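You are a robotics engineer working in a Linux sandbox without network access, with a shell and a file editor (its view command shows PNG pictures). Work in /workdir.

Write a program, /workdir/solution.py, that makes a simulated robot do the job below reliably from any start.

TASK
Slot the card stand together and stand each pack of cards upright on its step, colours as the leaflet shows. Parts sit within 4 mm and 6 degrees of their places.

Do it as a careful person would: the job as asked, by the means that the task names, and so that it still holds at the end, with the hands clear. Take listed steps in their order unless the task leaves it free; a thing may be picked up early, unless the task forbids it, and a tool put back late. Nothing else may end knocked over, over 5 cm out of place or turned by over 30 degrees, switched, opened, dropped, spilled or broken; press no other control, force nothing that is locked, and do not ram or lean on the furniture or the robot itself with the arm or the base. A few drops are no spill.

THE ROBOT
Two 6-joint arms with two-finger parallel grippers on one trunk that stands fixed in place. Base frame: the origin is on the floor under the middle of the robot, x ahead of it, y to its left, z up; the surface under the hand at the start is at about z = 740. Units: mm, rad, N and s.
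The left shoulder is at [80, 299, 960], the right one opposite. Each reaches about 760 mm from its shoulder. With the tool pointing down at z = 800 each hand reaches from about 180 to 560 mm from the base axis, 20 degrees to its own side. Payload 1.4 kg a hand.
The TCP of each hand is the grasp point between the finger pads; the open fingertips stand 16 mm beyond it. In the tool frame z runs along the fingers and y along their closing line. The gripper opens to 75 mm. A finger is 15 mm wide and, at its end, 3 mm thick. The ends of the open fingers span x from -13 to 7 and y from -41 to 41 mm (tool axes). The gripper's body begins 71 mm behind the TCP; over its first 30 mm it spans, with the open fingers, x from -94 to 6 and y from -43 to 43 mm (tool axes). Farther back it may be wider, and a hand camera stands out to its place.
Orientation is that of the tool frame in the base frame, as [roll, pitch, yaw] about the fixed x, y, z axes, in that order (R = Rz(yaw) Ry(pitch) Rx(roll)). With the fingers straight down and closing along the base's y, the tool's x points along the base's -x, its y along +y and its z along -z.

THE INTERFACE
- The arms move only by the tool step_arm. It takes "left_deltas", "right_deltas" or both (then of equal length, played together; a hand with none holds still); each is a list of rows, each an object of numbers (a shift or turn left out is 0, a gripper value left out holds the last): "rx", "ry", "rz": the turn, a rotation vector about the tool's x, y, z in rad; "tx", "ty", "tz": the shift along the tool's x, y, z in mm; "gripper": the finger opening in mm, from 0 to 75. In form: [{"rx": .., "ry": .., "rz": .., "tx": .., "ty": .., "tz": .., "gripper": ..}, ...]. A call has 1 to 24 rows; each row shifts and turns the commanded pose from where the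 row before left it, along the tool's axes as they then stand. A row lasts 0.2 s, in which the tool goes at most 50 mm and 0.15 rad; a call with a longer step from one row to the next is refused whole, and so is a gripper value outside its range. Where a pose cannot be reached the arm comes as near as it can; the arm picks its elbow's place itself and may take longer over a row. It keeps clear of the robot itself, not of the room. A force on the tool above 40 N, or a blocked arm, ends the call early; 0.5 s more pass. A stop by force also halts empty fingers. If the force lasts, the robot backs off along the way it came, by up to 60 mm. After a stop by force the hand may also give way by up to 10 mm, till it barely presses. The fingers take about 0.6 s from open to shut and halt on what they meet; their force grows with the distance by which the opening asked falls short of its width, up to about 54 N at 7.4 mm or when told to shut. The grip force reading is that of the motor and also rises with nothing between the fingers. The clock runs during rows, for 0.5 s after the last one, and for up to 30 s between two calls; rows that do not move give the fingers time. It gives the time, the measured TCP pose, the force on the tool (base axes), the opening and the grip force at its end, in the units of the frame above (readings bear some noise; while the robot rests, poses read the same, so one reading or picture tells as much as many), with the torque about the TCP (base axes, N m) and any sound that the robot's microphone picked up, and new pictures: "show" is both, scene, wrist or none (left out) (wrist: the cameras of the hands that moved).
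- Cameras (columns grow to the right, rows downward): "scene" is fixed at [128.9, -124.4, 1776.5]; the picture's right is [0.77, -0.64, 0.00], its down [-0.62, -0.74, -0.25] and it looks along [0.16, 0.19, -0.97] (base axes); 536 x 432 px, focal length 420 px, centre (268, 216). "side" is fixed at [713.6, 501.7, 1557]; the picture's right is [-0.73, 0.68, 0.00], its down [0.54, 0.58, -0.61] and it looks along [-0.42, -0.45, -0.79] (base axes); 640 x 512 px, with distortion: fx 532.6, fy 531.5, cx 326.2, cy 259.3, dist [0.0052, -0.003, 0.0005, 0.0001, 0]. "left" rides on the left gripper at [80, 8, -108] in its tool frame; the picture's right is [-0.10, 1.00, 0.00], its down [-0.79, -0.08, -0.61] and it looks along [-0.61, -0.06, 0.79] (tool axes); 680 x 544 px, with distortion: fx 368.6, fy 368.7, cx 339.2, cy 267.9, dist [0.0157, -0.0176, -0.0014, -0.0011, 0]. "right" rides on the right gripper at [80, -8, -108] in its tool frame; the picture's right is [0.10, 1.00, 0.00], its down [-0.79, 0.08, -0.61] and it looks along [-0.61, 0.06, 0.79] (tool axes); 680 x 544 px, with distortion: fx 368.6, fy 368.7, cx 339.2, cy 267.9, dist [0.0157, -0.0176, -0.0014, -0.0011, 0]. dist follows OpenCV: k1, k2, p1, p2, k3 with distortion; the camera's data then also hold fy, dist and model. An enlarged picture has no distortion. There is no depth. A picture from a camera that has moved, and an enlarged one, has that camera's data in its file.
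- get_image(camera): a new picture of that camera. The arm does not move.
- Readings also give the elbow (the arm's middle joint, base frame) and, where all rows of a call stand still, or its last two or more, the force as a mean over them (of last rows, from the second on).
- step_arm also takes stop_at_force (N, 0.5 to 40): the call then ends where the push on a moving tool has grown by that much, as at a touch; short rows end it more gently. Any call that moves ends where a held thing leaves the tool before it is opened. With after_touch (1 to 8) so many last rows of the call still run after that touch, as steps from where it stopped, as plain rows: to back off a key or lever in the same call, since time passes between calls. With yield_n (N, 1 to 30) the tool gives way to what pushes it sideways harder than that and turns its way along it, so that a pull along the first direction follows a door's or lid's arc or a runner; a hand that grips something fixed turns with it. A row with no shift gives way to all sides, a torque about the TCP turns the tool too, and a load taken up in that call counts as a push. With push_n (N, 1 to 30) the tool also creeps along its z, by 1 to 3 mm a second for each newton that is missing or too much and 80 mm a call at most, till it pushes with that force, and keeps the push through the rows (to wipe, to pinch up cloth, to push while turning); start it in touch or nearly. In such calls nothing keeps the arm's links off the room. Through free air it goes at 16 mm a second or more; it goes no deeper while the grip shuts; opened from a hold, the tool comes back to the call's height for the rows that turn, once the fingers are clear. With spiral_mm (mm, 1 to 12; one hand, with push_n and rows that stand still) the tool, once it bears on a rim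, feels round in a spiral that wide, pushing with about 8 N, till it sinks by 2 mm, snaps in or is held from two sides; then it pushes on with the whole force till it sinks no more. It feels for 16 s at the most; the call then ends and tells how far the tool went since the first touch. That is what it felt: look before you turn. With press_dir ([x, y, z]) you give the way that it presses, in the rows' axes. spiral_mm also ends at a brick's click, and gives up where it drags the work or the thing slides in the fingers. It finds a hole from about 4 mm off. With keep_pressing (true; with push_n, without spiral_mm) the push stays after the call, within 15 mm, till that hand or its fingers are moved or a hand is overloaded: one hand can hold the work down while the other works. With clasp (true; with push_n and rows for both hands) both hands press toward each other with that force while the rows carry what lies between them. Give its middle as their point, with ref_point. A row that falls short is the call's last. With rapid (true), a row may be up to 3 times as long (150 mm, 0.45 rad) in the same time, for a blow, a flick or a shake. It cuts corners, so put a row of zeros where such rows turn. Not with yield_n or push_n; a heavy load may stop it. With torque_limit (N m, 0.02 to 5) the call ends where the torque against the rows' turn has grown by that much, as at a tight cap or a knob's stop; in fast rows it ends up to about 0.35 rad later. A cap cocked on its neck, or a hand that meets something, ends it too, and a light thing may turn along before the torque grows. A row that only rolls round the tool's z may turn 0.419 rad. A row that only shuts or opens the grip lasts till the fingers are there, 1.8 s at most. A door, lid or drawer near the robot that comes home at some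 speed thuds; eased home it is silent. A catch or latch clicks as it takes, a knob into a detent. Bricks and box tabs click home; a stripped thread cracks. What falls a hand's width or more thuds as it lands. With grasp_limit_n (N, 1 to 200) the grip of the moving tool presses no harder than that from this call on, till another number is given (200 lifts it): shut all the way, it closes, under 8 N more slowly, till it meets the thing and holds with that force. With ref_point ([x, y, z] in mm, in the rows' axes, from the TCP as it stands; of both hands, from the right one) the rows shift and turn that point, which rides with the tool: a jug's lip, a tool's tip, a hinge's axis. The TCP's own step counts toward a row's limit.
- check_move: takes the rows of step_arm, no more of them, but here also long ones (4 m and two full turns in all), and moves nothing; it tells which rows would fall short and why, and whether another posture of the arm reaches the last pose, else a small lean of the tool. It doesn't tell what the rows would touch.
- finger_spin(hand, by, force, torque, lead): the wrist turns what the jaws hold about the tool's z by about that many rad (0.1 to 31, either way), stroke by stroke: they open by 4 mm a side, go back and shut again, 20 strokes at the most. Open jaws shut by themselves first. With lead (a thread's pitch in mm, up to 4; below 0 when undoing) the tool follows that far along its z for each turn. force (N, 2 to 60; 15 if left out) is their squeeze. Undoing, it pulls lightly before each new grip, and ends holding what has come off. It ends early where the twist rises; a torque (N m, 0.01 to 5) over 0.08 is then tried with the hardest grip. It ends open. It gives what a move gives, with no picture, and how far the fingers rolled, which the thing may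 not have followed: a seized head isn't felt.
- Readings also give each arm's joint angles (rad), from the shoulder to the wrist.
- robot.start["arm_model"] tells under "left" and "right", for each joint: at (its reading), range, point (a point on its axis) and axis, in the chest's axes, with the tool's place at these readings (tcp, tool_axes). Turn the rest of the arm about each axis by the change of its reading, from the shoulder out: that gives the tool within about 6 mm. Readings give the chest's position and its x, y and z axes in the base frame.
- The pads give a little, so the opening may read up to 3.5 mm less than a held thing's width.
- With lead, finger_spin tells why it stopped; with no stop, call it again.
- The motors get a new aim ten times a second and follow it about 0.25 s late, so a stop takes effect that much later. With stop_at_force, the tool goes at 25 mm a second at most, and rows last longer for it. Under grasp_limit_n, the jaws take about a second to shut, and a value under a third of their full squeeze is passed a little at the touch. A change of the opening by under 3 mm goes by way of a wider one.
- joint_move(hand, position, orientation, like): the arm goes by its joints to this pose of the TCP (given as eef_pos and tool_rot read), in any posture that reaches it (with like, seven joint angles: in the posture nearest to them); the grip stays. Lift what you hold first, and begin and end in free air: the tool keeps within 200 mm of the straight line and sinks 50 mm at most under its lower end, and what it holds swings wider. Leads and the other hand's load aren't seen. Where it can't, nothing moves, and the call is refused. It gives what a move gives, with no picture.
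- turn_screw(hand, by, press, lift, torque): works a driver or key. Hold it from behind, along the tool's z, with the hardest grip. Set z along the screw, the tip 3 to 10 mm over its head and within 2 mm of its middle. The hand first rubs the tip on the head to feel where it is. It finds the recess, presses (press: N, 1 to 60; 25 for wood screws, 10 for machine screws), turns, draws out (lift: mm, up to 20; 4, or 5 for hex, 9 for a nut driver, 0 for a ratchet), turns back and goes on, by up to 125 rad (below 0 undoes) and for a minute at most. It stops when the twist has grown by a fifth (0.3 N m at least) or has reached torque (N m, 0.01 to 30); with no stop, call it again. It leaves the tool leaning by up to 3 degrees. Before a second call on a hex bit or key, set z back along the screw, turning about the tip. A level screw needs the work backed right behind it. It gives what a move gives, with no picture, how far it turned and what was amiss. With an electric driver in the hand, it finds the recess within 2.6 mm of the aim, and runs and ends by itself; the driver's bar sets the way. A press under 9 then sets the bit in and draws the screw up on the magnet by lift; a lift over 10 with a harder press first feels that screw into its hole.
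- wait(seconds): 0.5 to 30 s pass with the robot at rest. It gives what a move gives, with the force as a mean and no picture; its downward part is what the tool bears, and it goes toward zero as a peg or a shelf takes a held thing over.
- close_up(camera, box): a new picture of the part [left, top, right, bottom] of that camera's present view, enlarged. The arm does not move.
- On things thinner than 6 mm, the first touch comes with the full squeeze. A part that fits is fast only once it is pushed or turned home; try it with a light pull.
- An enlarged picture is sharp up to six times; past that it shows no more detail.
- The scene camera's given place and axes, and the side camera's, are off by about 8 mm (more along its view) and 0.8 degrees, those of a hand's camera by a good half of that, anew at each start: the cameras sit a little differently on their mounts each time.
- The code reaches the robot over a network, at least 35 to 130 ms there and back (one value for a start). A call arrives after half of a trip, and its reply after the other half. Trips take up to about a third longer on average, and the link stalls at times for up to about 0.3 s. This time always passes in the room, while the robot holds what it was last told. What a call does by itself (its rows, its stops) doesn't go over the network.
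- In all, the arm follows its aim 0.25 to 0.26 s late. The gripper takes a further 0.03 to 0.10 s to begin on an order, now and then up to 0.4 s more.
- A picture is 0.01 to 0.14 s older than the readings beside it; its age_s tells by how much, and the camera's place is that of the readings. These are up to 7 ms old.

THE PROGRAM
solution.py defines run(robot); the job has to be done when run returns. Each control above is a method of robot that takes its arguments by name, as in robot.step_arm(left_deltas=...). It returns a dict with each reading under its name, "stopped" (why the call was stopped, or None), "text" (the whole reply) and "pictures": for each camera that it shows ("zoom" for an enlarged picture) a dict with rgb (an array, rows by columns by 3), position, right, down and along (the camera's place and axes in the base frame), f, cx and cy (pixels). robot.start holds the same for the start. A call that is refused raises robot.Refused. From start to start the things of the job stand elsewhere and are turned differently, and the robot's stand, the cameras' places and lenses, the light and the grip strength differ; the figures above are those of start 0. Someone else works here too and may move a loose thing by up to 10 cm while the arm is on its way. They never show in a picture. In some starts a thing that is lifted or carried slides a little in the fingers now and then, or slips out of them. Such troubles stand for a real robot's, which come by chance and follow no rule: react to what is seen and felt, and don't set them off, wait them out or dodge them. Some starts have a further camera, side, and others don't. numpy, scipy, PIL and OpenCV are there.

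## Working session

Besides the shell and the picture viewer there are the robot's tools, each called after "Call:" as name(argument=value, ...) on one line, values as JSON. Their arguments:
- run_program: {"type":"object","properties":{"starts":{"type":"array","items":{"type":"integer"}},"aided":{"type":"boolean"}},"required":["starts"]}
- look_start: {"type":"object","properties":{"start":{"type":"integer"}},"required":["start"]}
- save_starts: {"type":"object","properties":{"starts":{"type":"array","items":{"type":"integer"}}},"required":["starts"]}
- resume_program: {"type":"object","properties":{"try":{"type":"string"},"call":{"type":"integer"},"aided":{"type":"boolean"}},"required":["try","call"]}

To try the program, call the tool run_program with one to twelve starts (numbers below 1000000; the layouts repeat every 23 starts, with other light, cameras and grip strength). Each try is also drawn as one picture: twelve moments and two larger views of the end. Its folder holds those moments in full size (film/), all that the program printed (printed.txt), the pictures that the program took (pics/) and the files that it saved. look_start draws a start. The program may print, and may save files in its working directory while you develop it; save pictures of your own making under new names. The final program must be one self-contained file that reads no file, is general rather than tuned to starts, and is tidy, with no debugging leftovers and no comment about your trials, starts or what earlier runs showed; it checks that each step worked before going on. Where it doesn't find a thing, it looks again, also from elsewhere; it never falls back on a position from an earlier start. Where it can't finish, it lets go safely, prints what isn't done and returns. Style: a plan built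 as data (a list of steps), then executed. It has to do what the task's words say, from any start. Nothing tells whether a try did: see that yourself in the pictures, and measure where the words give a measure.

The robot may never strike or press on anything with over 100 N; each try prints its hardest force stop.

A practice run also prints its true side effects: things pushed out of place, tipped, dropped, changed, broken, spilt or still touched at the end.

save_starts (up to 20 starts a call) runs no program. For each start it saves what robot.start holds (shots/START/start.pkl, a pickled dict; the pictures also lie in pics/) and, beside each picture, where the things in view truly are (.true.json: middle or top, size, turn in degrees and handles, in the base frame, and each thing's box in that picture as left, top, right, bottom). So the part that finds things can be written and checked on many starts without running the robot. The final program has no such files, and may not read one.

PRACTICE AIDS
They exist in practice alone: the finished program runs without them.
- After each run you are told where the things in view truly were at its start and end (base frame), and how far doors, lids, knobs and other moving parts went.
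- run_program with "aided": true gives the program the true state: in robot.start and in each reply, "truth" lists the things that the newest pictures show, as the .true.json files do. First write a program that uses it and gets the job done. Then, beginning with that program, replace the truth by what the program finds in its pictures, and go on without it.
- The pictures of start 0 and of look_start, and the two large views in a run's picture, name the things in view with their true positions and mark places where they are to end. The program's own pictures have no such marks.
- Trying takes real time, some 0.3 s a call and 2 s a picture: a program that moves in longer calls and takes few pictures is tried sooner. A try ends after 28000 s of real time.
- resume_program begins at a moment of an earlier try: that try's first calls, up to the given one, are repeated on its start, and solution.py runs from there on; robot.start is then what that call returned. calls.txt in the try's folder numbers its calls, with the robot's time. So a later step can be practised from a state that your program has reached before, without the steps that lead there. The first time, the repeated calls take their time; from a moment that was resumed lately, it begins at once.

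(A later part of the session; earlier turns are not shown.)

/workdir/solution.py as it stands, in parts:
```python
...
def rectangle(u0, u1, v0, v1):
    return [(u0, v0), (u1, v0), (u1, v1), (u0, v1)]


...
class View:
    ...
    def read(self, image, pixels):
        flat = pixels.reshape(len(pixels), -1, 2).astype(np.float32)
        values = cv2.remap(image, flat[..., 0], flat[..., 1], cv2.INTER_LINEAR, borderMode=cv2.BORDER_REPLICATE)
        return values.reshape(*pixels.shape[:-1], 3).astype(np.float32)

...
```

Call:
run_program(starts=[138,140,143,145,146,147,150,152,154,156,158,159])

```text
start 138: the program ran to its end; ended at 1253 s after 550 calls; force stops 0; side effects: none; picture: runs/037_start138/film.png
truly, at the start (base frame, mm): card stand base middle [436.0, 74.0, 749.0], turned 85.0 degrees; stepped cheek middle [401.0, 446.0, 838.0], turned -90.0 degrees; stepped cheek middle [399.0, -267.0, 838.0], turned -91.0 degrees; teal name slat middle [302.0, 327.0, 790.0], turned -90.0 degrees; plain slat middle [342.0, 327.0, 790.0], turned -90.0 degrees; plain slat middle [382.0, 327.0, 790.0], turned -90.0 degrees; plain slat middle [422.0, 328.0, 790.0], turned -90.0 degrees; plain slat middle [462.0, 328.0, 790.0], turned -90.0 degrees; plain slat middle [502.0, 328.0, 790.0], turned -90.0 degrees; yellow notecard pack middle [401.0, -151.0, 793.0], turned -91.0 degrees; pink notecard pack middle [498.0, -152.0, 793.0], turned -91.0 degrees; green notecard pack middle [303.0, -150.0, 793.0], turned -91.0 degrees; purple notecard pack middle [352.0, -150.0, 793.0], turned -91.0 degrees; blue notecard pack middle [449.0, -152.0, 793.0], turned -91.0 degrees; card pack tray middle [400.0, -187.0, 756.0], turned -91.0 degrees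; slat tray middle [402.0, 358.0, 756.0], turned -90.0 degrees
truly, at the end (base frame, mm): card stand base middle [351.0, 55.0, 749.0], turned -89.0 degrees; stepped cheek middle [351.0, 100.0, 837.0], turned -90.0 degrees; stepped cheek middle [352.0, 10.0, 837.0], turned -90.0 degrees; teal name slat middle [299.0, 54.0, 802.0], turned -89.0 degrees; plain slat middle [320.0, 54.0, 828.0], turned -89.0 degrees; plain slat middle [341.0, 55.0, 854.0], turned -89.0 degrees; plain slat middle [362.0, 55.0, 880.0], turned -89.0 degrees; plain slat middle [383.0, 55.0, 906.0], turned -90.0 degrees; plain slat middle [404.0, 55.0, 932.0], turned -89.0 degrees; yellow notecard pack middle [309.0, 52.0, 859.0], turned -89.0 degrees; pink notecard pack middle [331.0, 53.0, 885.0], turned -89.0 degrees; green notecard pack middle [352.0, 53.0, 911.0], turned -90.0 degrees; purple notecard pack middle [371.0, 53.0, 937.0], turned -89.0 degrees; blue notecard pack middle [395.0, 54.0, 963.0], turned -89.0 degrees; slat tray middle [402.0, 357.0, 756.0], turned -89.0 degrees; card pack tray middle [400.0, -187.0, 756.0], turned -91.0 degrees
The stand is slotted together and every pack stands on its step.

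start 140: the program ran to its end; ended at 1297 s after 571 calls; force stops 0; side effects: none; picture: runs/037_start140/film.png
truly, at the start (base frame, mm): card stand base middle [409.0, 52.0, 749.0], turned 82.0 degrees; stepped cheek middle [444.0, 401.0, 838.0], turned -90.0 degrees; stepped cheek middle [486.0, -288.0, 838.0], turned -78.0 degrees; teal name slat middle [344.0, 283.0, 790.0], turned -90.0 degrees; plain slat middle [384.0, 283.0, 790.0], turned -90.0 degrees; plain slat middle [424.0, 283.0, 790.0], turned -90.0 degrees; plain slat middle [464.0, 283.0, 790.0], turned -90.0 degrees; plain slat middle [504.0, 283.0, 790.0], turned -90.0 degrees; plain slat middle [544.0, 283.0, 790.0], turned -90.0 degrees; yellow notecard pack middle [462.0, -174.0, 793.0], turned -78.0 degrees; pink notecard pack middle [558.0, -154.0, 793.0], turned -78.0 degrees; green notecard pack middle [367.0, -194.0, 793.0], turned -78.0 degrees; purple notecard pack middle [414.0, -184.0, 793.0], turned -78.0 degrees; blue notecard pack middle [510.0, -164.0, 793.0], turned -78.0 degrees; slat tray middle [444.0, 313.0, 756.0], turned -90.0 degrees; card pack tray middle [470.0, -209.0, 756.0], turned -78.0 degrees
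truly, at the end (base frame, mm): card stand base middle [364.0, 21.0, 749.0], turned -90.0 degrees; stepped cheek middle [364.0, 66.0, 837.0], turned -90.0 degrees; stepped cheek middle [364.0, -24.0, 837.0], turned -90.0 degrees; teal name slat middle [312.0, 21.0, 802.0], turned -90.0 degrees; plain slat middle [332.0, 21.0, 828.0], turned -90.0 degrees; plain slat middle [354.0, 21.0, 854.0], turned -90.0 degrees; plain slat middle [375.0, 21.0, 880.0], turned -90.0 degrees; plain slat middle [395.0, 21.0, 906.0], turned -90.0 degrees; plain slat middle [416.0, 21.0, 932.0], turned -90.0 degrees; yellow notecard pack middle [321.0, 19.0, 859.0], turned -89.0 degrees; pink notecard pack middle [341.0, 21.0, 885.0], turned -90.0 degrees; green notecard pack middle [363.0, 20.0, 911.0], turned -90.0 degrees; purple notecard pack middle [385.0, 21.0, 937.0], turned -90.0 degrees; blue notecard pack middle [404.0, 22.0, 963.0], turned -90.0 degrees; slat tray middle [444.0, 313.0, 756.0], turned -90.0 degrees; card pack tray middle [470.0, -209.0, 756.0], turned -78.0 degrees
The stand is slotted together and every pack stands on its step.

start 143: the program ran to its end; ended at 1207 s after 545 calls; force stops 0; side effects: none; picture: runs/037_start143/film.png
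truly, at the start (base frame, mm): card stand base middle [509.0, 69.0, 749.0], turned -161.0 degrees; stepped cheek middle [475.0, 458.0, 838.0], turned -113.0 degrees; stepped cheek middle [457.0, -259.0, 838.0], turned -93.0 degrees; teal name slat middle [338.0, 388.0, 790.0], turned -113.0 degrees; plain slat middle [375.0, 372.0, 790.0], turned -113.0 degrees; plain slat middle [412.0, 357.0, 790.0], turned -113.0 degrees; plain slat middle [449.0, 342.0, 790.0], turned -113.0 degrees; plain slat middle [486.0, 326.0, 790.0], turned -113.0 degrees; plain slat middle [522.0, 311.0, 790.0], turned -113.0 degrees; yellow notecard pack middle [463.0, -143.0, 793.0], turned -93.0 degrees; pink notecard pack middle [561.0, -148.0, 793.0], turned -93.0 degrees; green notecard pack middle [365.0, -139.0, 793.0], turned -93.0 degrees; purple notecard pack middle [414.0, -141.0, 793.0], turned -93.0 degrees; blue notecard pack middle [512.0, -146.0, 793.0], turned -93.0 degrees; slat tray middle [442.0, 377.0, 756.0], turned -113.0 degrees; card pack tray middle [461.0, -179.0, 756.0], turned -93.0 degrees
truly, at the end (base frame, mm): card stand base middle [385.0, 59.0, 749.0], turned -91.0 degrees; stepped cheek middle [386.0, 104.0, 837.0], turned -91.0 degrees; stepped cheek middle [385.0, 14.0, 837.0], turned -91.0 degrees; teal name slat middle [333.0, 59.0, 802.0], turned -91.0 degrees; plain slat middle [354.0, 59.0, 828.0], turned -91.0 degrees; plain slat middle [375.0, 59.0, 854.0], turned -91.0 degrees; plain slat middle [397.0, 59.0, 880.0], turned -91.0 degrees; plain slat middle [417.0, 59.0, 906.0], turned -91.0 degrees; plain slat middle [438.0, 58.0, 932.0], turned -91.0 degrees; yellow notecard pack middle [342.0, 58.0, 859.0], turned -91.0 degrees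; pink notecard pack middle [364.0, 59.0, 885.0], turned -91.0 degrees; green notecard pack middle [385.0, 58.0, 911.0], turned -90.0 degrees; purple notecard pack middle [408.0, 58.0, 937.0], turned -91.0 degrees; blue notecard pack middle [427.0, 58.0, 963.0], turned -91.0 degrees; slat tray middle [442.0, 377.0, 756.0], turned -113.0 degrees; card pack tray middle [461.0, -179.0, 756.0], turned -93.0 degrees
The stand is slotted together and every pack stands on its step.

start 145: the program ran to its end; ended at 1169 s after 526 calls; force stops 0; side effects: none; picture: runs/037_start145/film.png
truly, at the start (base frame, mm): card stand base middle [488.0, -123.0, 749.0], turned 10.0 degrees; stepped cheek middle [443.0, 237.0, 838.0], turned -86.0 degrees; stepped cheek middle [447.0, -460.0, 838.0], turned -93.0 degrees; teal name slat middle [351.0, 113.0, 790.0], turned -86.0 degrees; plain slat middle [391.0, 115.0, 790.0], turned -86.0 degrees; plain slat middle [431.0, 118.0, 790.0], turned -86.0 degrees; plain slat middle [471.0, 121.0, 790.0], turned -86.0 degrees; plain slat middle [511.0, 124.0, 790.0], turned -86.0 degrees; plain slat middle [551.0, 126.0, 790.0], turned -86.0 degrees; yellow notecard pack middle [453.0, -344.0, 793.0], turned -93.0 degrees; pink notecard pack middle [551.0, -349.0, 793.0], turned -93.0 degrees; green notecard pack middle [355.0, -339.0, 793.0], turned -93.0 degrees; purple notecard pack middle [404.0, -341.0, 793.0], turned -93.0 degrees; blue notecard pack middle [502.0, -346.0, 793.0], turned -93.0 degrees; card pack tray middle [451.0, -380.0, 756.0], turned -93.0 degrees; slat tray middle [449.0, 149.0, 756.0], turned -86.0 degrees
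truly, at the end (base frame, mm): card stand base middle [356.0, -92.0, 749.0], turned -90.0 degrees; stepped cheek middle [356.0, -47.0, 837.0], turned -90.0 degrees; stepped cheek middle [357.0, -137.0, 837.0], turned -90.0 degrees; teal name slat middle [304.0, -92.0, 802.0], turned -90.0 degrees; plain slat middle [325.0, -92.0, 828.0], turned -90.0 degrees; plain slat middle [346.0, -92.0, 854.0], turned -90.0 degrees; plain slat middle [366.0, -92.0, 880.0], turned -90.0 degrees; plain slat middle [387.0, -92.0, 906.0], turned -90.0 degrees; plain slat middle [409.0, -93.0, 932.0], turned -89.0 degrees; yellow notecard pack middle [315.0, -92.0, 859.0], turned -90.0 degrees; pink notecard pack middle [334.0, -93.0, 885.0], turned -90.0 degrees; green notecard pack middle [355.0, -93.0, 911.0], turned -90.0 degrees; purple notecard pack middle [375.0, -92.0, 937.0], turned -90.0 degrees; blue notecard pack middle [396.0, -93.0, 963.0], turned -89.0 degrees; card pack tray middle [451.0, -380.0, 756.0], turned -93.0 degrees
While trying to slot in slat 1: the right arm did not get there: out of reach
The stand is slotted together and every pack stands on its step.

start 146: the program ran to its end; ended at 1171 s after 519 calls; force stops 0; side effects: none; picture: runs/037_start146/film.png
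truly, at the start (base frame, mm): card stand base middle [544.0, -13.0, 749.0], turned -18.0 degrees; stepped cheek middle [503.0, 356.0, 838.0], turned -95.0 degrees; stepped cheek middle [500.0, -345.0, 838.0], turned -90.0 degrees; teal name slat middle [394.0, 247.0, 790.0], turned -95.0 degrees; plain slat middle [434.0, 244.0, 790.0], turned -95.0 degrees; plain slat middle [474.0, 240.0, 790.0], turned -95.0 degrees; plain slat middle [514.0, 237.0, 790.0], turned -95.0 degrees; plain slat middle [553.0, 234.0, 790.0], turned -95.0 degrees; plain slat middle [593.0, 231.0, 790.0], turned -95.0 degrees; yellow notecard pack middle [500.0, -229.0, 793.0], turned -90.0 degrees; pink notecard pack middle [598.0, -229.0, 793.0], turned -90.0 degrees; green notecard pack middle [402.0, -229.0, 793.0], turned -90.0 degrees; purple notecard pack middle [451.0, -229.0, 793.0], turned -90.0 degrees; blue notecard pack middle [549.0, -229.0, 793.0], turned -90.0 degrees; slat tray middle [496.0, 269.0, 756.0], turned -95.0 degrees; card pack tray middle [500.0, -265.0, 756.0], turned -90.0 degrees
truly, at the end (base frame, mm): card stand base middle [401.0, -19.0, 749.0], turned -90.0 degrees; stepped cheek middle [402.0, 26.0, 837.0], turned -90.0 degrees; stepped cheek middle [401.0, -64.0, 837.0], turned -90.0 degrees; teal name slat middle [349.0, -19.0, 802.0], turned -90.0 degrees; plain slat middle [370.0, -19.0, 828.0], turned -90.0 degrees; plain slat middle [391.0, -19.0, 854.0], turned -90.0 degrees; plain slat middle [412.0, -19.0, 880.0], turned -90.0 degrees; plain slat middle [433.0, -19.0, 906.0], turned -90.0 degrees; plain slat middle [454.0, -20.0, 932.0], turned -90.0 degrees; yellow notecard pack middle [359.0, -19.0, 859.0], turned -90.0 degrees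; pink notecard pack middle [380.0, -18.0, 885.0], turned -90.0 degrees; green notecard pack middle [401.0, -19.0, 911.0], turned -90.0 degrees; purple notecard pack middle [421.0, -20.0, 937.0], turned -90.0 degrees; blue notecard pack middle [444.0, -20.0, 963.0], turned -90.0 degrees; slat tray middle [495.0, 269.0, 756.0], turned -95.0 degrees; card pack tray middle [500.0, -265.0, 756.0], turned -90.0 degrees
The stand is slotted together and every pack stands on its step.

start 147: the program ran to its end; ended at 1061 s after 492 calls; force stops 0; side effects: none; picture: runs/037_start147/film.png
truly, at the start (base frame, mm): card stand base middle [503.0, -5.0, 749.0], turned 168.0 degrees; stepped cheek middle [502.0, 349.0, 838.0], turned -93.0 degrees; stepped cheek middle [502.0, -339.0, 838.0], turned -91.0 degrees; teal name slat middle [397.0, 236.0, 790.0], turned -93.0 degrees; plain slat middle [437.0, 234.0, 790.0], turned -93.0 degrees; plain slat middle [477.0, 232.0, 790.0], turned -93.0 degrees; plain slat middle [517.0, 230.0, 790.0], turned -93.0 degrees; plain slat middle [557.0, 229.0, 790.0], turned -93.0 degrees; plain slat middle [597.0, 227.0, 790.0], turned -93.0 degrees; yellow notecard pack middle [505.0, -223.0, 793.0], turned -91.0 degrees; pink notecard pack middle [603.0, -226.0, 793.0], turned -91.0 degrees; green notecard pack middle [407.0, -221.0, 793.0], turned -91.0 degrees; purple notecard pack middle [456.0, -222.0, 793.0], turned -91.0 degrees; blue notecard pack middle [554.0, -224.0, 793.0], turned -91.0 degrees; slat tray middle [498.0, 261.0, 756.0], turned -93.0 degrees; card pack tray middle [504.0, -259.0, 756.0], turned -91.0 degrees
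truly, at the end (base frame, mm): card stand base middle [406.0, -9.0, 749.0], turned -90.0 degrees; stepped cheek middle [406.0, 36.0, 837.0], turned -90.0 degrees; stepped cheek middle [406.0, -54.0, 837.0], turned -90.0 degrees; teal name slat middle [354.0, -9.0, 802.0], turned -90.0 degrees; plain slat middle [375.0, -9.0, 828.0], turned -90.0 degrees; plain slat middle [396.0, -9.0, 854.0], turned -90.0 degrees; plain slat middle [416.0, -9.0, 880.0], turned -90.0 degrees; plain slat middle [438.0, -9.0, 906.0], turned -90.0 degrees; plain slat middle [459.0, -9.0, 932.0], turned -90.0 degrees; yellow notecard pack middle [365.0, -10.0, 859.0], turned -90.0 degrees; pink notecard pack middle [384.0, -10.0, 885.0], turned -90.0 degrees; green notecard pack middle [405.0, -10.0, 911.0], turned -90.0 degrees; purple notecard pack middle [425.0, -10.0, 937.0], turned -90.0 degrees; blue notecard pack middle [447.0, -9.0, 963.0], turned -90.0 degrees; slat tray middle [498.0, 261.0, 756.0], turned -93.0 degrees; card pack tray middle [504.0, -259.0, 756.0], turned -91.0 degrees
The stand is slotted together and every pack stands on its step.

start 150: the program ran to its end; ended at 1236 s after 556 calls; force stops 0; side effects: none; picture: runs/037_start150/film.png
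truly, at the start (base frame, mm): card stand base middle [422.0, -7.0, 749.0], turned 161.0 degrees; stepped cheek middle [453.0, 342.0, 838.0], turned -92.0 degrees; stepped cheek middle [485.0, -359.0, 838.0], turned -80.0 degrees; teal name slat middle [349.0, 227.0, 790.0], turned -92.0 degrees; plain slat middle [389.0, 226.0, 790.0], turned -92.0 degrees; plain slat middle [429.0, 224.0, 790.0], turned -92.0 degrees; plain slat middle [469.0, 223.0, 790.0], turned -92.0 degrees; plain slat middle [509.0, 222.0, 790.0], turned -92.0 degrees; plain slat middle [549.0, 220.0, 790.0], turned -92.0 degrees; yellow notecard pack middle [465.0, -245.0, 793.0], turned -80.0 degrees; pink notecard pack middle [562.0, -228.0, 793.0], turned -80.0 degrees; green notecard pack middle [369.0, -262.0, 793.0], turned -80.0 degrees; purple notecard pack middle [417.0, -254.0, 793.0], turned -80.0 degrees; blue notecard pack middle [514.0, -237.0, 793.0], turned -80.0 degrees; slat tray middle [450.0, 254.0, 756.0], turned -92.0 degrees; card pack tray middle [471.0, -281.0, 756.0], turned -80.0 degrees
truly, at the end (base frame, mm): card stand base middle [369.0, -8.0, 749.0], turned -89.0 degrees; stepped cheek middle [369.0, 38.0, 837.0], turned -89.0 degrees; stepped cheek middle [370.0, -53.0, 837.0], turned -89.0 degrees; teal name slat middle [317.0, -8.0, 802.0], turned -90.0 degrees; plain slat middle [338.0, -8.0, 828.0], turned -89.0 degrees; plain slat middle [359.0, -8.0, 854.0], turned -90.0 degrees; plain slat middle [380.0, -8.0, 880.0], turned -89.0 degrees; plain slat middle [401.0, -7.0, 906.0], turned -89.0 degrees; plain slat middle [422.0, -7.0, 932.0], turned -90.0 degrees; yellow notecard pack middle [328.0, -9.0, 859.0], turned -89.0 degrees; pink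 notecard pack middle [348.0, -9.0, 885.0], turned -89.0 degrees; green notecard pack middle [369.0, -9.0, 911.0], turned -90.0 degrees; purple notecard pack middle [391.0, -9.0, 937.0], turned -89.0 degrees; blue notecard pack middle [411.0, -11.0, 963.0], turned -90.0 degrees; card pack tray middle [472.0, -280.0, 756.0], turned -80.0 degrees; slat tray middle [449.0, 254.0, 756.0], turned -92.0 degrees
The stand is slotted together and every pack stands on its step.

start 152: the program ran to its end; ended at 1145 s after 531 calls; force stops 0; side effects: none; picture: runs/037_start152/film.png
truly, at the start (base frame, mm): card stand base middle [456.0, 35.0, 749.0], turned -58.0 degrees; stepped cheek middle [445.0, 391.0, 838.0], turned -91.0 degrees; stepped cheek middle [458.0, -314.0, 838.0], turned -90.0 degrees; teal name slat middle [342.0, 275.0, 790.0], turned -91.0 degrees; plain slat middle [382.0, 275.0, 790.0], turned -91.0 degrees; plain slat middle [422.0, 274.0, 790.0], turned -91.0 degrees; plain slat middle [462.0, 273.0, 790.0], turned -91.0 degrees; plain slat middle [502.0, 272.0, 790.0], turned -91.0 degrees; plain slat middle [542.0, 271.0, 790.0], turned -91.0 degrees; yellow notecard pack middle [457.0, -198.0, 793.0], turned -90.0 degrees; pink notecard pack middle [555.0, -197.0, 793.0], turned -90.0 degrees; green notecard pack middle [359.0, -198.0, 793.0], turned -90.0 degrees; purple notecard pack middle [408.0, -198.0, 793.0], turned -90.0 degrees; blue notecard pack middle [506.0, -197.0, 793.0], turned -90.0 degrees; card pack tray middle [457.0, -234.0, 756.0], turned -90.0 degrees; slat tray middle [443.0, 303.0, 756.0], turned -91.0 degrees
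truly, at the end (base frame, mm): card stand base middle [371.0, 2.0, 749.0], turned -90.0 degrees; stepped cheek middle [371.0, 47.0, 837.0], turned -90.0 degrees; stepped cheek middle [372.0, -43.0, 837.0], turned -90.0 degrees; teal name slat middle [319.0, 2.0, 802.0], turned -90.0 degrees; plain slat middle [340.0, 2.0, 828.0], turned -90.0 degrees; plain slat middle [361.0, 2.0, 854.0], turned -90.0 degrees; plain slat middle [382.0, 2.0, 880.0], turned -89.0 degrees; plain slat middle [403.0, 3.0, 906.0], turned -89.0 degrees; plain slat middle [424.0, 3.0, 932.0], turned -89.0 degrees; yellow notecard pack middle [328.0, 1.0, 859.0], turned -90.0 degrees; pink notecard pack middle [349.0, 1.0, 885.0], turned -90.0 degrees; green notecard pack middle [370.0, 2.0, 911.0], turned -90.0 degrees; purple notecard pack middle [393.0, 3.0, 937.0], turned -89.0 degrees; blue notecard pack middle [412.0, 2.0, 963.0], turned -89.0 degrees; slat tray middle [443.0, 303.0, 756.0], turned -91.0 degrees; card pack tray middle [457.0, -234.0, 756.0], turned -90.0 degrees
The stand is slotted together and every pack stands on its step.

start 154: the program ran to its end; ended at 1193 s after 542 calls; force stops 0; side effects: none; picture: runs/037_start154/film.png
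truly, at the start (base frame, mm): card stand base middle [360.0, 38.0, 749.0], turned 76.0 degrees; stepped cheek middle [474.0, 399.0, 838.0], turned -106.0 degrees; stepped cheek middle [467.0, -308.0, 838.0], turned -86.0 degrees; teal name slat middle [345.0, 313.0, 790.0], turned -106.0 degrees; plain slat middle [384.0, 302.0, 790.0], turned -106.0 degrees; plain slat middle [422.0, 291.0, 790.0], turned -106.0 degrees; plain slat middle [461.0, 280.0, 790.0], turned -106.0 degrees; plain slat middle [499.0, 269.0, 790.0], turned -106.0 degrees; plain slat middle [537.0, 257.0, 790.0], turned -106.0 degrees; yellow notecard pack middle [460.0, -193.0, 793.0], turned -86.0 degrees; pink notecard pack middle [558.0, -187.0, 793.0], turned -86.0 degrees; green notecard pack middle [362.0, -199.0, 793.0], turned -86.0 degrees; purple notecard pack middle [411.0, -196.0, 793.0], turned -86.0 degrees; blue notecard pack middle [509.0, -190.0, 793.0], turned -86.0 degrees; card pack tray middle [462.0, -228.0, 756.0], turned -86.0 degrees; slat tray middle [450.0, 314.0, 756.0], turned -106.0 degrees
truly, at the end (base frame, mm): card stand base middle [375.0, 5.0, 749.0], turned -90.0 degrees; stepped cheek middle [375.0, 50.0, 837.0], turned -90.0 degrees; stepped cheek middle [375.0, -41.0, 837.0], turned -90.0 degrees; teal name slat middle [323.0, 4.0, 802.0], turned -90.0 degrees; plain slat middle [344.0, 5.0, 828.0], turned -90.0 degrees; plain slat middle [365.0, 5.0, 854.0], turned -90.0 degrees; plain slat middle [385.0, 5.0, 880.0], turned -90.0 degrees; plain slat middle [406.0, 5.0, 906.0], turned -90.0 degrees; plain slat middle [428.0, 5.0, 932.0], turned -90.0 degrees; yellow notecard pack middle [332.0, 4.0, 859.0], turned -90.0 degrees; pink notecard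 pack middle [354.0, 3.0, 885.0], turned -90.0 degrees; green notecard pack middle [375.0, 4.0, 911.0], turned -90.0 degrees; purple notecard pack middle [394.0, 4.0, 937.0], turned -90.0 degrees; blue notecard pack middle [415.0, 4.0, 963.0], turned -89.0 degrees; slat tray middle [449.0, 314.0, 756.0], turned -106.0 degrees; card pack tray middle [462.0, -229.0, 756.0], turned -86.0 degrees
The stand is slotted together and every pack stands on its step.

start 156: the program ran to its end; ended at 1354 s after 584 calls; force stops 0; side effects: none; picture: runs/037_start156/film.png
truly, at the start (base frame, mm): card stand base middle [514.0, -39.0, 749.0], turned 97.0 degrees; stepped cheek middle [452.0, 300.0, 838.0], turned -93.0 degrees; stepped cheek middle [456.0, -394.0, 838.0], turned -94.0 degrees; teal name slat middle [345.0, 188.0, 790.0], turned -93.0 degrees; plain slat middle [385.0, 185.0, 790.0], turned -93.0 degrees; plain slat middle [425.0, 183.0, 790.0], turned -93.0 degrees; plain slat middle [465.0, 181.0, 790.0], turned -93.0 degrees; plain slat middle [505.0, 178.0, 790.0], turned -93.0 degrees; plain slat middle [545.0, 176.0, 790.0], turned -93.0 degrees; yellow notecard pack middle [464.0, -278.0, 793.0], turned -94.0 degrees; pink notecard pack middle [562.0, -285.0, 793.0], turned -94.0 degrees; green notecard pack middle [366.0, -271.0, 793.0], turned -94.0 degrees; purple notecard pack middle [415.0, -275.0, 793.0], turned -94.0 degrees; blue notecard pack middle [513.0, -282.0, 793.0], turned -94.0 degrees; card pack tray middle [461.0, -314.0, 756.0], turned -94.0 degrees; slat tray middle [447.0, 212.0, 756.0], turned -93.0 degrees
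truly, at the end (base frame, mm): card stand base middle [370.0, -24.0, 749.0], turned -91.0 degrees; stepped cheek middle [370.0, 21.0, 837.0], turned -91.0 degrees; stepped cheek middle [370.0, -69.0, 837.0], turned -91.0 degrees; teal name slat middle [318.0, -24.0, 802.0], turned -90.0 degrees; plain slat middle [339.0, -24.0, 828.0], turned -90.0 degrees; plain slat middle [360.0, -24.0, 854.0], turned -90.0 degrees; plain slat middle [380.0, -24.0, 880.0], turned -90.0 degrees; plain slat middle [402.0, -25.0, 906.0], turned -90.0 degrees; plain slat middle [423.0, -25.0, 932.0], turned -90.0 degrees; yellow notecard pack middle [326.0, -23.0, 859.0], turned -90.0 degrees; pink notecard pack middle [348.0, -23.0, 885.0], turned -90.0 degrees; green notecard pack middle [369.0, -24.0, 911.0], turned -90.0 degrees; purple notecard pack middle [389.0, -24.0, 937.0], turned -90.0 degrees; blue notecard pack middle [411.0, -24.0, 963.0], turned -90.0 degrees; card pack tray middle [461.0, -314.0, 756.0], turned -94.0 degrees; slat tray middle [446.0, 212.0, 756.0], turned -93.0 degrees
While trying to set out the base: the base slipped out of the fingers
The stand is slotted together and every pack stands on its step.

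start 158: the program ran to its end; ended at 1333 s after 581 calls; force stops 0; side effects: none; picture: runs/037_start158/film.png
truly, at the start (base frame, mm): card stand base middle [435.0, -3.0, 749.0], turned 117.0 degrees; stepped cheek middle [450.0, 343.0, 838.0], turned -90.0 degrees; stepped cheek middle [448.0, -346.0, 838.0], turned -89.0 degrees; teal name slat middle [350.0, 225.0, 790.0], turned -90.0 degrees; plain slat middle [390.0, 225.0, 790.0], turned -90.0 degrees; plain slat middle [430.0, 225.0, 790.0], turned -90.0 degrees; plain slat middle [470.0, 225.0, 790.0], turned -90.0 degrees; plain slat middle [510.0, 225.0, 790.0], turned -90.0 degrees; plain slat middle [550.0, 225.0, 790.0], turned -90.0 degrees; yellow notecard pack middle [445.0, -230.0, 793.0], turned -89.0 degrees; pink notecard pack middle [543.0, -227.0, 793.0], turned -89.0 degrees; green notecard pack middle [347.0, -232.0, 793.0], turned -89.0 degrees; purple notecard pack middle [396.0, -231.0, 793.0], turned -89.0 degrees; blue notecard pack middle [494.0, -228.0, 793.0], turned -89.0 degrees; card pack tray middle [446.0, -266.0, 756.0], turned -89.0 degrees; slat tray middle [450.0, 255.0, 756.0], turned -90.0 degrees
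truly, at the end (base frame, mm): card stand base middle [367.0, -2.0, 749.0], turned -90.0 degrees; stepped cheek middle [367.0, 43.0, 837.0], turned -90.0 degrees; stepped cheek middle [367.0, -47.0, 837.0], turned -90.0 degrees; teal name slat middle [315.0, -2.0, 802.0], turned -90.0 degrees; plain slat middle [336.0, -2.0, 828.0], turned -90.0 degrees; plain slat middle [357.0, -2.0, 854.0], turned -90.0 degrees; plain slat middle [378.0, -2.0, 880.0], turned -90.0 degrees; plain slat middle [399.0, -2.0, 906.0], turned -90.0 degrees; plain slat middle [420.0, -2.0, 932.0], turned -90.0 degrees; yellow notecard pack middle [324.0, -3.0, 859.0], turned -90.0 degrees; pink notecard pack middle [346.0, -3.0, 885.0], turned -90.0 degrees; green notecard pack middle [367.0, -2.0, 911.0], turned -90.0 degrees; purple notecard pack middle [386.0, -4.0, 937.0], turned -90.0 degrees; blue notecard pack middle [407.0, -1.0, 963.0], turned -90.0 degrees; card pack tray middle [446.0, -266.0, 756.0], turned -89.0 degrees; slat tray middle [449.0, 255.0, 756.0], turned -90.0 degrees
The stand is slotted together and every pack stands on its step.

start 159: the program ran to its end; ended at 1372 s after 582 calls; force stops 0; side effects: none; picture: runs/037_start159/film.png
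truly, at the start (base frame, mm): card stand base middle [329.0, 70.0, 749.0], turned 99.0 degrees; stepped cheek middle [398.0, 437.0, 838.0], turned -93.0 degrees; stepped cheek middle [400.0, -257.0, 838.0], turned -85.0 degrees; teal name slat middle [292.0, 325.0, 790.0], turned -93.0 degrees; plain slat middle [332.0, 323.0, 790.0], turned -93.0 degrees; plain slat middle [372.0, 321.0, 790.0], turned -93.0 degrees; plain slat middle [412.0, 319.0, 790.0], turned -93.0 degrees; plain slat middle [452.0, 316.0, 790.0], turned -93.0 degrees; plain slat middle [492.0, 314.0, 790.0], turned -93.0 degrees; yellow notecard pack middle [391.0, -141.0, 793.0], turned -85.0 degrees; pink notecard pack middle [489.0, -133.0, 793.0], turned -85.0 degrees; green notecard pack middle [293.0, -149.0, 793.0], turned -85.0 degrees; purple notecard pack middle [342.0, -145.0, 793.0], turned -85.0 degrees; blue notecard pack middle [440.0, -137.0, 793.0], turned -85.0 degrees; card pack tray middle [394.0, -177.0, 756.0], turned -85.0 degrees; slat tray middle [393.0, 350.0, 756.0], turned -93.0 degrees
truly, at the end (base frame, mm): card stand base middle [356.0, 61.0, 749.0], turned -90.0 degrees; stepped cheek middle [356.0, 106.0, 837.0], turned -90.0 degrees; stepped cheek middle [356.0, 16.0, 837.0], turned -90.0 degrees; teal name slat middle [304.0, 61.0, 802.0], turned -90.0 degrees; plain slat middle [325.0, 61.0, 828.0], turned -90.0 degrees; plain slat middle [345.0, 61.0, 854.0], turned -90.0 degrees; plain slat middle [366.0, 61.0, 880.0], turned -90.0 degrees; plain slat middle [387.0, 61.0, 906.0], turned -90.0 degrees; plain slat middle [409.0, 61.0, 932.0], turned -90.0 degrees; yellow notecard pack middle [315.0, 60.0, 859.0], turned -90.0 degrees; pink notecard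 pack middle [334.0, 60.0, 885.0], turned -90.0 degrees; green notecard pack middle [354.0, 61.0, 911.0], turned -90.0 degrees; purple notecard pack middle [375.0, 60.0, 937.0], turned -90.0 degrees; blue notecard pack middle [396.0, 60.0, 963.0], turned -90.0 degrees; slat tray middle [392.0, 350.0, 756.0], turned -93.0 degrees; card pack tray middle [394.0, -177.0, 756.0], turned -85.0 degrees
While trying to set out the base: the base slipped out of the fingers
The stand is slotted together and every pack stands on its step.
```

```bash
cd /workdir && cp -r src src_v8 && cat > dev/packs3.py <<'E'
import sys,glob,re,numpy as np
np.set_printoptions(precision=2,suppress=True,linewidth=200)
def nums(l): return np.array([float(x) for x in re.findall(r'\[([^\]]*)\]',l)[1].split()])
R=[]
for d in sorted(sum([glob.glob('/workdir/runs/%s*'%a) for a in sys.argv[1:]],[])):
    try: s=open(d+'/log.txt').read()
    except: continue
    if ' inspect ' not in s or ' rests ' not in s or 'rectangle(-58.2, 58.2, 4.7, 85.7)' not in open(d+'/solution.py').read(): continue
    try: ins=[np.array([[float(x) for x in l.strip(' []').split()] for l in p.split('\n')[1:6]]) for p in s.split(' inspect ')[1:]]
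    except ValueError: continue
    P=s.split('STEP stand its')[1:]
    if len(P)<5: continue
    for k,p in enumerate(P):
        W=[l for l in p.split('\n') if ' watch ' in l]
        if len(W)<2: continue
        R.append((ins[0][k,1],*nums(W[-1]),k,1,ins[0][k,0]))
R=np.array(R); print(R.mean(0),R.std(0))
for cols in ([3,8],[1,8],[1,3,8],[1,3,4,8],[1,3,4,5,6,7,8]):
    A=R[:,cols]; y=R[:,0]-R[:,2]; c=np.linalg.lstsq(A,y,rcond=None)[0]; print(cols,c,(y-A@c).std(),np.abs(y-A@c).max())
E
python3 dev/packs3.py 02 03; awk '/STEP stand its pack on step 1/,/STEP stand its pack on step 3/' runs/027_start107/log.txt | grep -E "shot|watch|STEP|rests|viewp|hold" | cut -c1-130; grep -A8 "STEP see" runs/027_start107/log.txt | cut -c1-150; grep -A5 " inspect " runs/027_start107/log.txt
```

```text
[-0.43  0.37 -0.81 -0.72 -0.18 -0.23 -0.18  2.    1.   -0.56] [1.03 1.06 1.17 0.59 0.22 0.34 0.28 1.41 0.   0.81]
[3, 8] [-0.6  -0.04] 0.5612735348547158 1.5424857254158537
[1, 8] [0.38 0.24] 0.5262631895956091 2.098545064993628
[1, 3, 8] [ 0.33 -0.48 -0.08] 0.44823499393907223 1.320087448422394
[1, 3, 4, 8] [ 0.3  -0.32 -1.33 -0.2 ] 0.35174648998144953 1.4786358567849334
[1, 3, 4, 5, 6, 7, 8] [ 0.31 -0.16 -1.85  0.29  0.    0.07 -0.25] 0.33800349896016696 1.4137799217857845
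[390 900s 619s] STEP stand its pack on step 1
[392 904s 624s]    shot 112 [0.85] [772 659  84  84]
[395 911s 628s]    shot 113 [0.82] [815 668  97  94]
[401 928s 636s]    viewpoint left 140 32 340 0
[403 931s 639s]    shot 114 [0.77] [500 384]
[405 936s 644s]    shot 115 [0.91] [645 587 235 231]
[405 936s 644s]    hold moved [ 0.63 -2.25 -3.32 -0.57 -0.37 -0.63] base [406.83 -56.19] 0.08
[405 936s 644s]   watch [-3.85 -0.97 99.08  0.18 -0.99 -0.41] F [ 1.2 -0.6  0.4]
[408 943s 650s]    shot 116 [0.89] [724 644 258 254]
[408 943s 650s]    hold moved [-0.52  0.01 -0.06 -0.16 -0.03  0.12] base [407.09 -56.27] 0.11
[408 943s 650s]   watch [-3.17 -0.94 72.47 -0.08 -0.21  0.33] F [ 0.4  0.6 -1.1]
[412 954s 660s]    shot 117 [0.86] [796 684 203 200]
[412 954s 660s]    hold moved [-2.17  1.02  1.36  0.6   1.57  0.43] base [407.07 -55.89] 0.32
[412 954s 660s]   watch [-1.73 -0.32 17.49  0.62  1.72  0.26] F [-0.1  0.2  0.2]
[414 960s 667s]    shot 118 [0.76] [847 641 177 172]
[414 960s 667s]    hold moved [-0.51  0.63 -0.    0.15  0.41  0.11] base [406.51 -55.53] 0.22
[414 960s 667s]   watch [-1.41 -1.04 -0.74  0.32  0.91  0.21] F [-1.2 -0.4  1.7]
[414 960s 667s]   rests [-2.36 -0.23  0.25  0.32  0.91  0.21]
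[421 970s 674s]    shot 119 [0.76] [930 708 226 221]
[421 970s 674s]   watch [-1.22 -1.17 -1.19  0.39  1.28  0.27] F [ 0.9  1.1 -0.1]
[421 970s 674s]   rests [-2.62  0.04  0.31  0.39  1.28  0.27]
[421 970s 674s] STEP stand its pack on step 2
[423 978s 680s]    shot 120 [0.82] [586 516  74  61]
[427 990s 686s]    shot 121 [0.9] [596 534  86  77]
[435 1016s 697s]    viewpoint left 141 32 340 0
[437 1017s 699s]    shot 122 [0.76] [479 363]
[439 1022s 705s]    shot 123 [0.77] [674 519 247 241]
[439 1022s 705s]    hold moved [ 3.76 -0.6  -4.29 -0.78  0.13 -0.45] base [406.07 -55.06] 0.59
[439 1022s 705s]   watch [-0.15 -3.33 93.3   0.29 -0.86 -0.48] F [-2.2 -1.  -1.7]
[442 1029s 710s]    shot 124 [0.77] [752 580 275 267]
[442 1029s 710s]    hold moved [-1.62 -0.42  0.4  -0.03 -0.34  0.2 ] base [405.78 -55.26] 0.23
[442 1029s 710s]   watch [-5.16 -2.18 71.6   0.25 -0.84  0.37] F [ 0.9 -1.  -0.4]
[444 1035s 714s]    shot 125 [0.77] [777 597 276 269]
[444 1035s 714s]    hold moved [-0.67  0.91  0.04  0.09 -0.15  0.01] base [405.52 -55.31] 0.17
[444 1035s 714s]   watch [-4.72 -2.04 73.06 -0.09 -0.15  0.1 ] F [ 0.2 -0.3 -0.9]
[448 1046s 723s]    shot 126 [0.75] [893 667 217 202]
[448 1046s 723s]    hold moved [-1.86 -0.28  0.65  0.25  0.38  0.22] base [405.56 -55.45] 0.01
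[448 1046s 723s]   watch [ 1.26  1.99 16.74  0.52  0.6   0.17] F [-2.   0.3 -0.7]
[450 1052s 729s]    shot 127 [0.72] [963 696 177 165]
[450 1052s 729s]    hold moved [ 0.03 -0.19  0.39  0.08  0.09  0.  ] base [405.06 -55.14] 0.3
[450 1052s 729s]   watch [ 2.53  0.82 -1.46  0.08  0.1  -0.13] F [0.8 0.  3.5]
[450 1052s 729s]   rests [ 1.    2.05  0.06  0.08  0.1  -0.13]
[454 1062s 739s]    shot 128 [0.73] [965 701 182 167]
[454 1062s 739s]    hold moved [ 0.15 -0.37 -1.89 -0.12  0.13  0.08] base [404.51 -54.22] 0.34
[454 1062s 739s]   watch [ 2.83  0.47 -1.84 -0.09 -0.05  0.23] F [-3.1 -1.1  1.8]
[454 1062s 739s]   rests [ 0.91  2.02  0.07 -0.09 -0.05  0.23]
[458 1073s 748s]    shot 129 [0.74] [962 716 180 167]
[458 1073s 748s]    hold moved [ 0.89 -0.51 -1.35  0.12  0.03  0.18] base [404.46 -55.  ] 0.32
[458 1073s 748s]   watch [ 1.32 -0.89 -1.37  0.09  0.09 -0.22] F [-0.1 -0.6  2.3]
[458 1073s 748s]   rests [-0.11  0.29  0.07  0.09  0.09 -0.22]
[465 1084s 755s]    shot 130 [0.75] [1040  778  226  218]
[465 1084s 755s]   watch [ 1.38 -1.96 -1.48  0.02  0.16 -0.29] F [-0.8 -1.2 -0.7]
[465 1084s 755s]   rests [-0.11 -0.73  0.02  0.02  0.16 -0.29]
[465 1084s 755s] STEP stand its pack on step 3
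[576 1345s 956s] STEP see that all is in place
[576 1345s 956s]    travel right via 1 checks 3 ends [23.44 60.  ] goal [-0.77 -0.23  1.82  1.22 -0.1  -0.27] 32
[577 1350s 957s]    viewpoint left 140 32 370 0
[577 1350s 958s]    travel left via 0 checks 0 ends [60. 60.] goal [-0.97 -0.26  1.91  0.83 -0.19 -0.33] 32
[579 1352s 959s]    shot 161 [0.8] [776 620]
[579 1352s 959s]    located left moved [-0.08  0.98 -2.77  0.22 -0.22  0.01] prior [3.09 2.82 2.48 0.57 0.6  0.65] [0.8]
[580 1352s 960s]    shot 162 [0.93] [155 155 141 139 138 128 128 128 121 120]
[580 1352s 960s]   inspect [1.   0.99 0.93 1.   0.99] 
 [[-0.84 -1.9   0.   -0.   -0.25 -0.21]
[580 1352s 960s]   inspect [1.   0.99 0.93 1.   0.99] 
 [[-0.84 -1.9   0.   -0.   -0.25 -0.21]
 [ 0.65 -2.2   0.   -0.   -0.07 -0.08]
 [-0.39 -1.77  0.   -0.   -0.43 -0.08]
 [-1.2  -3.13 -0.   -0.   -1.14 -0.02]
 [-0.69  0.51 -0.01  0.   -1.09 -0.4 ]]
```

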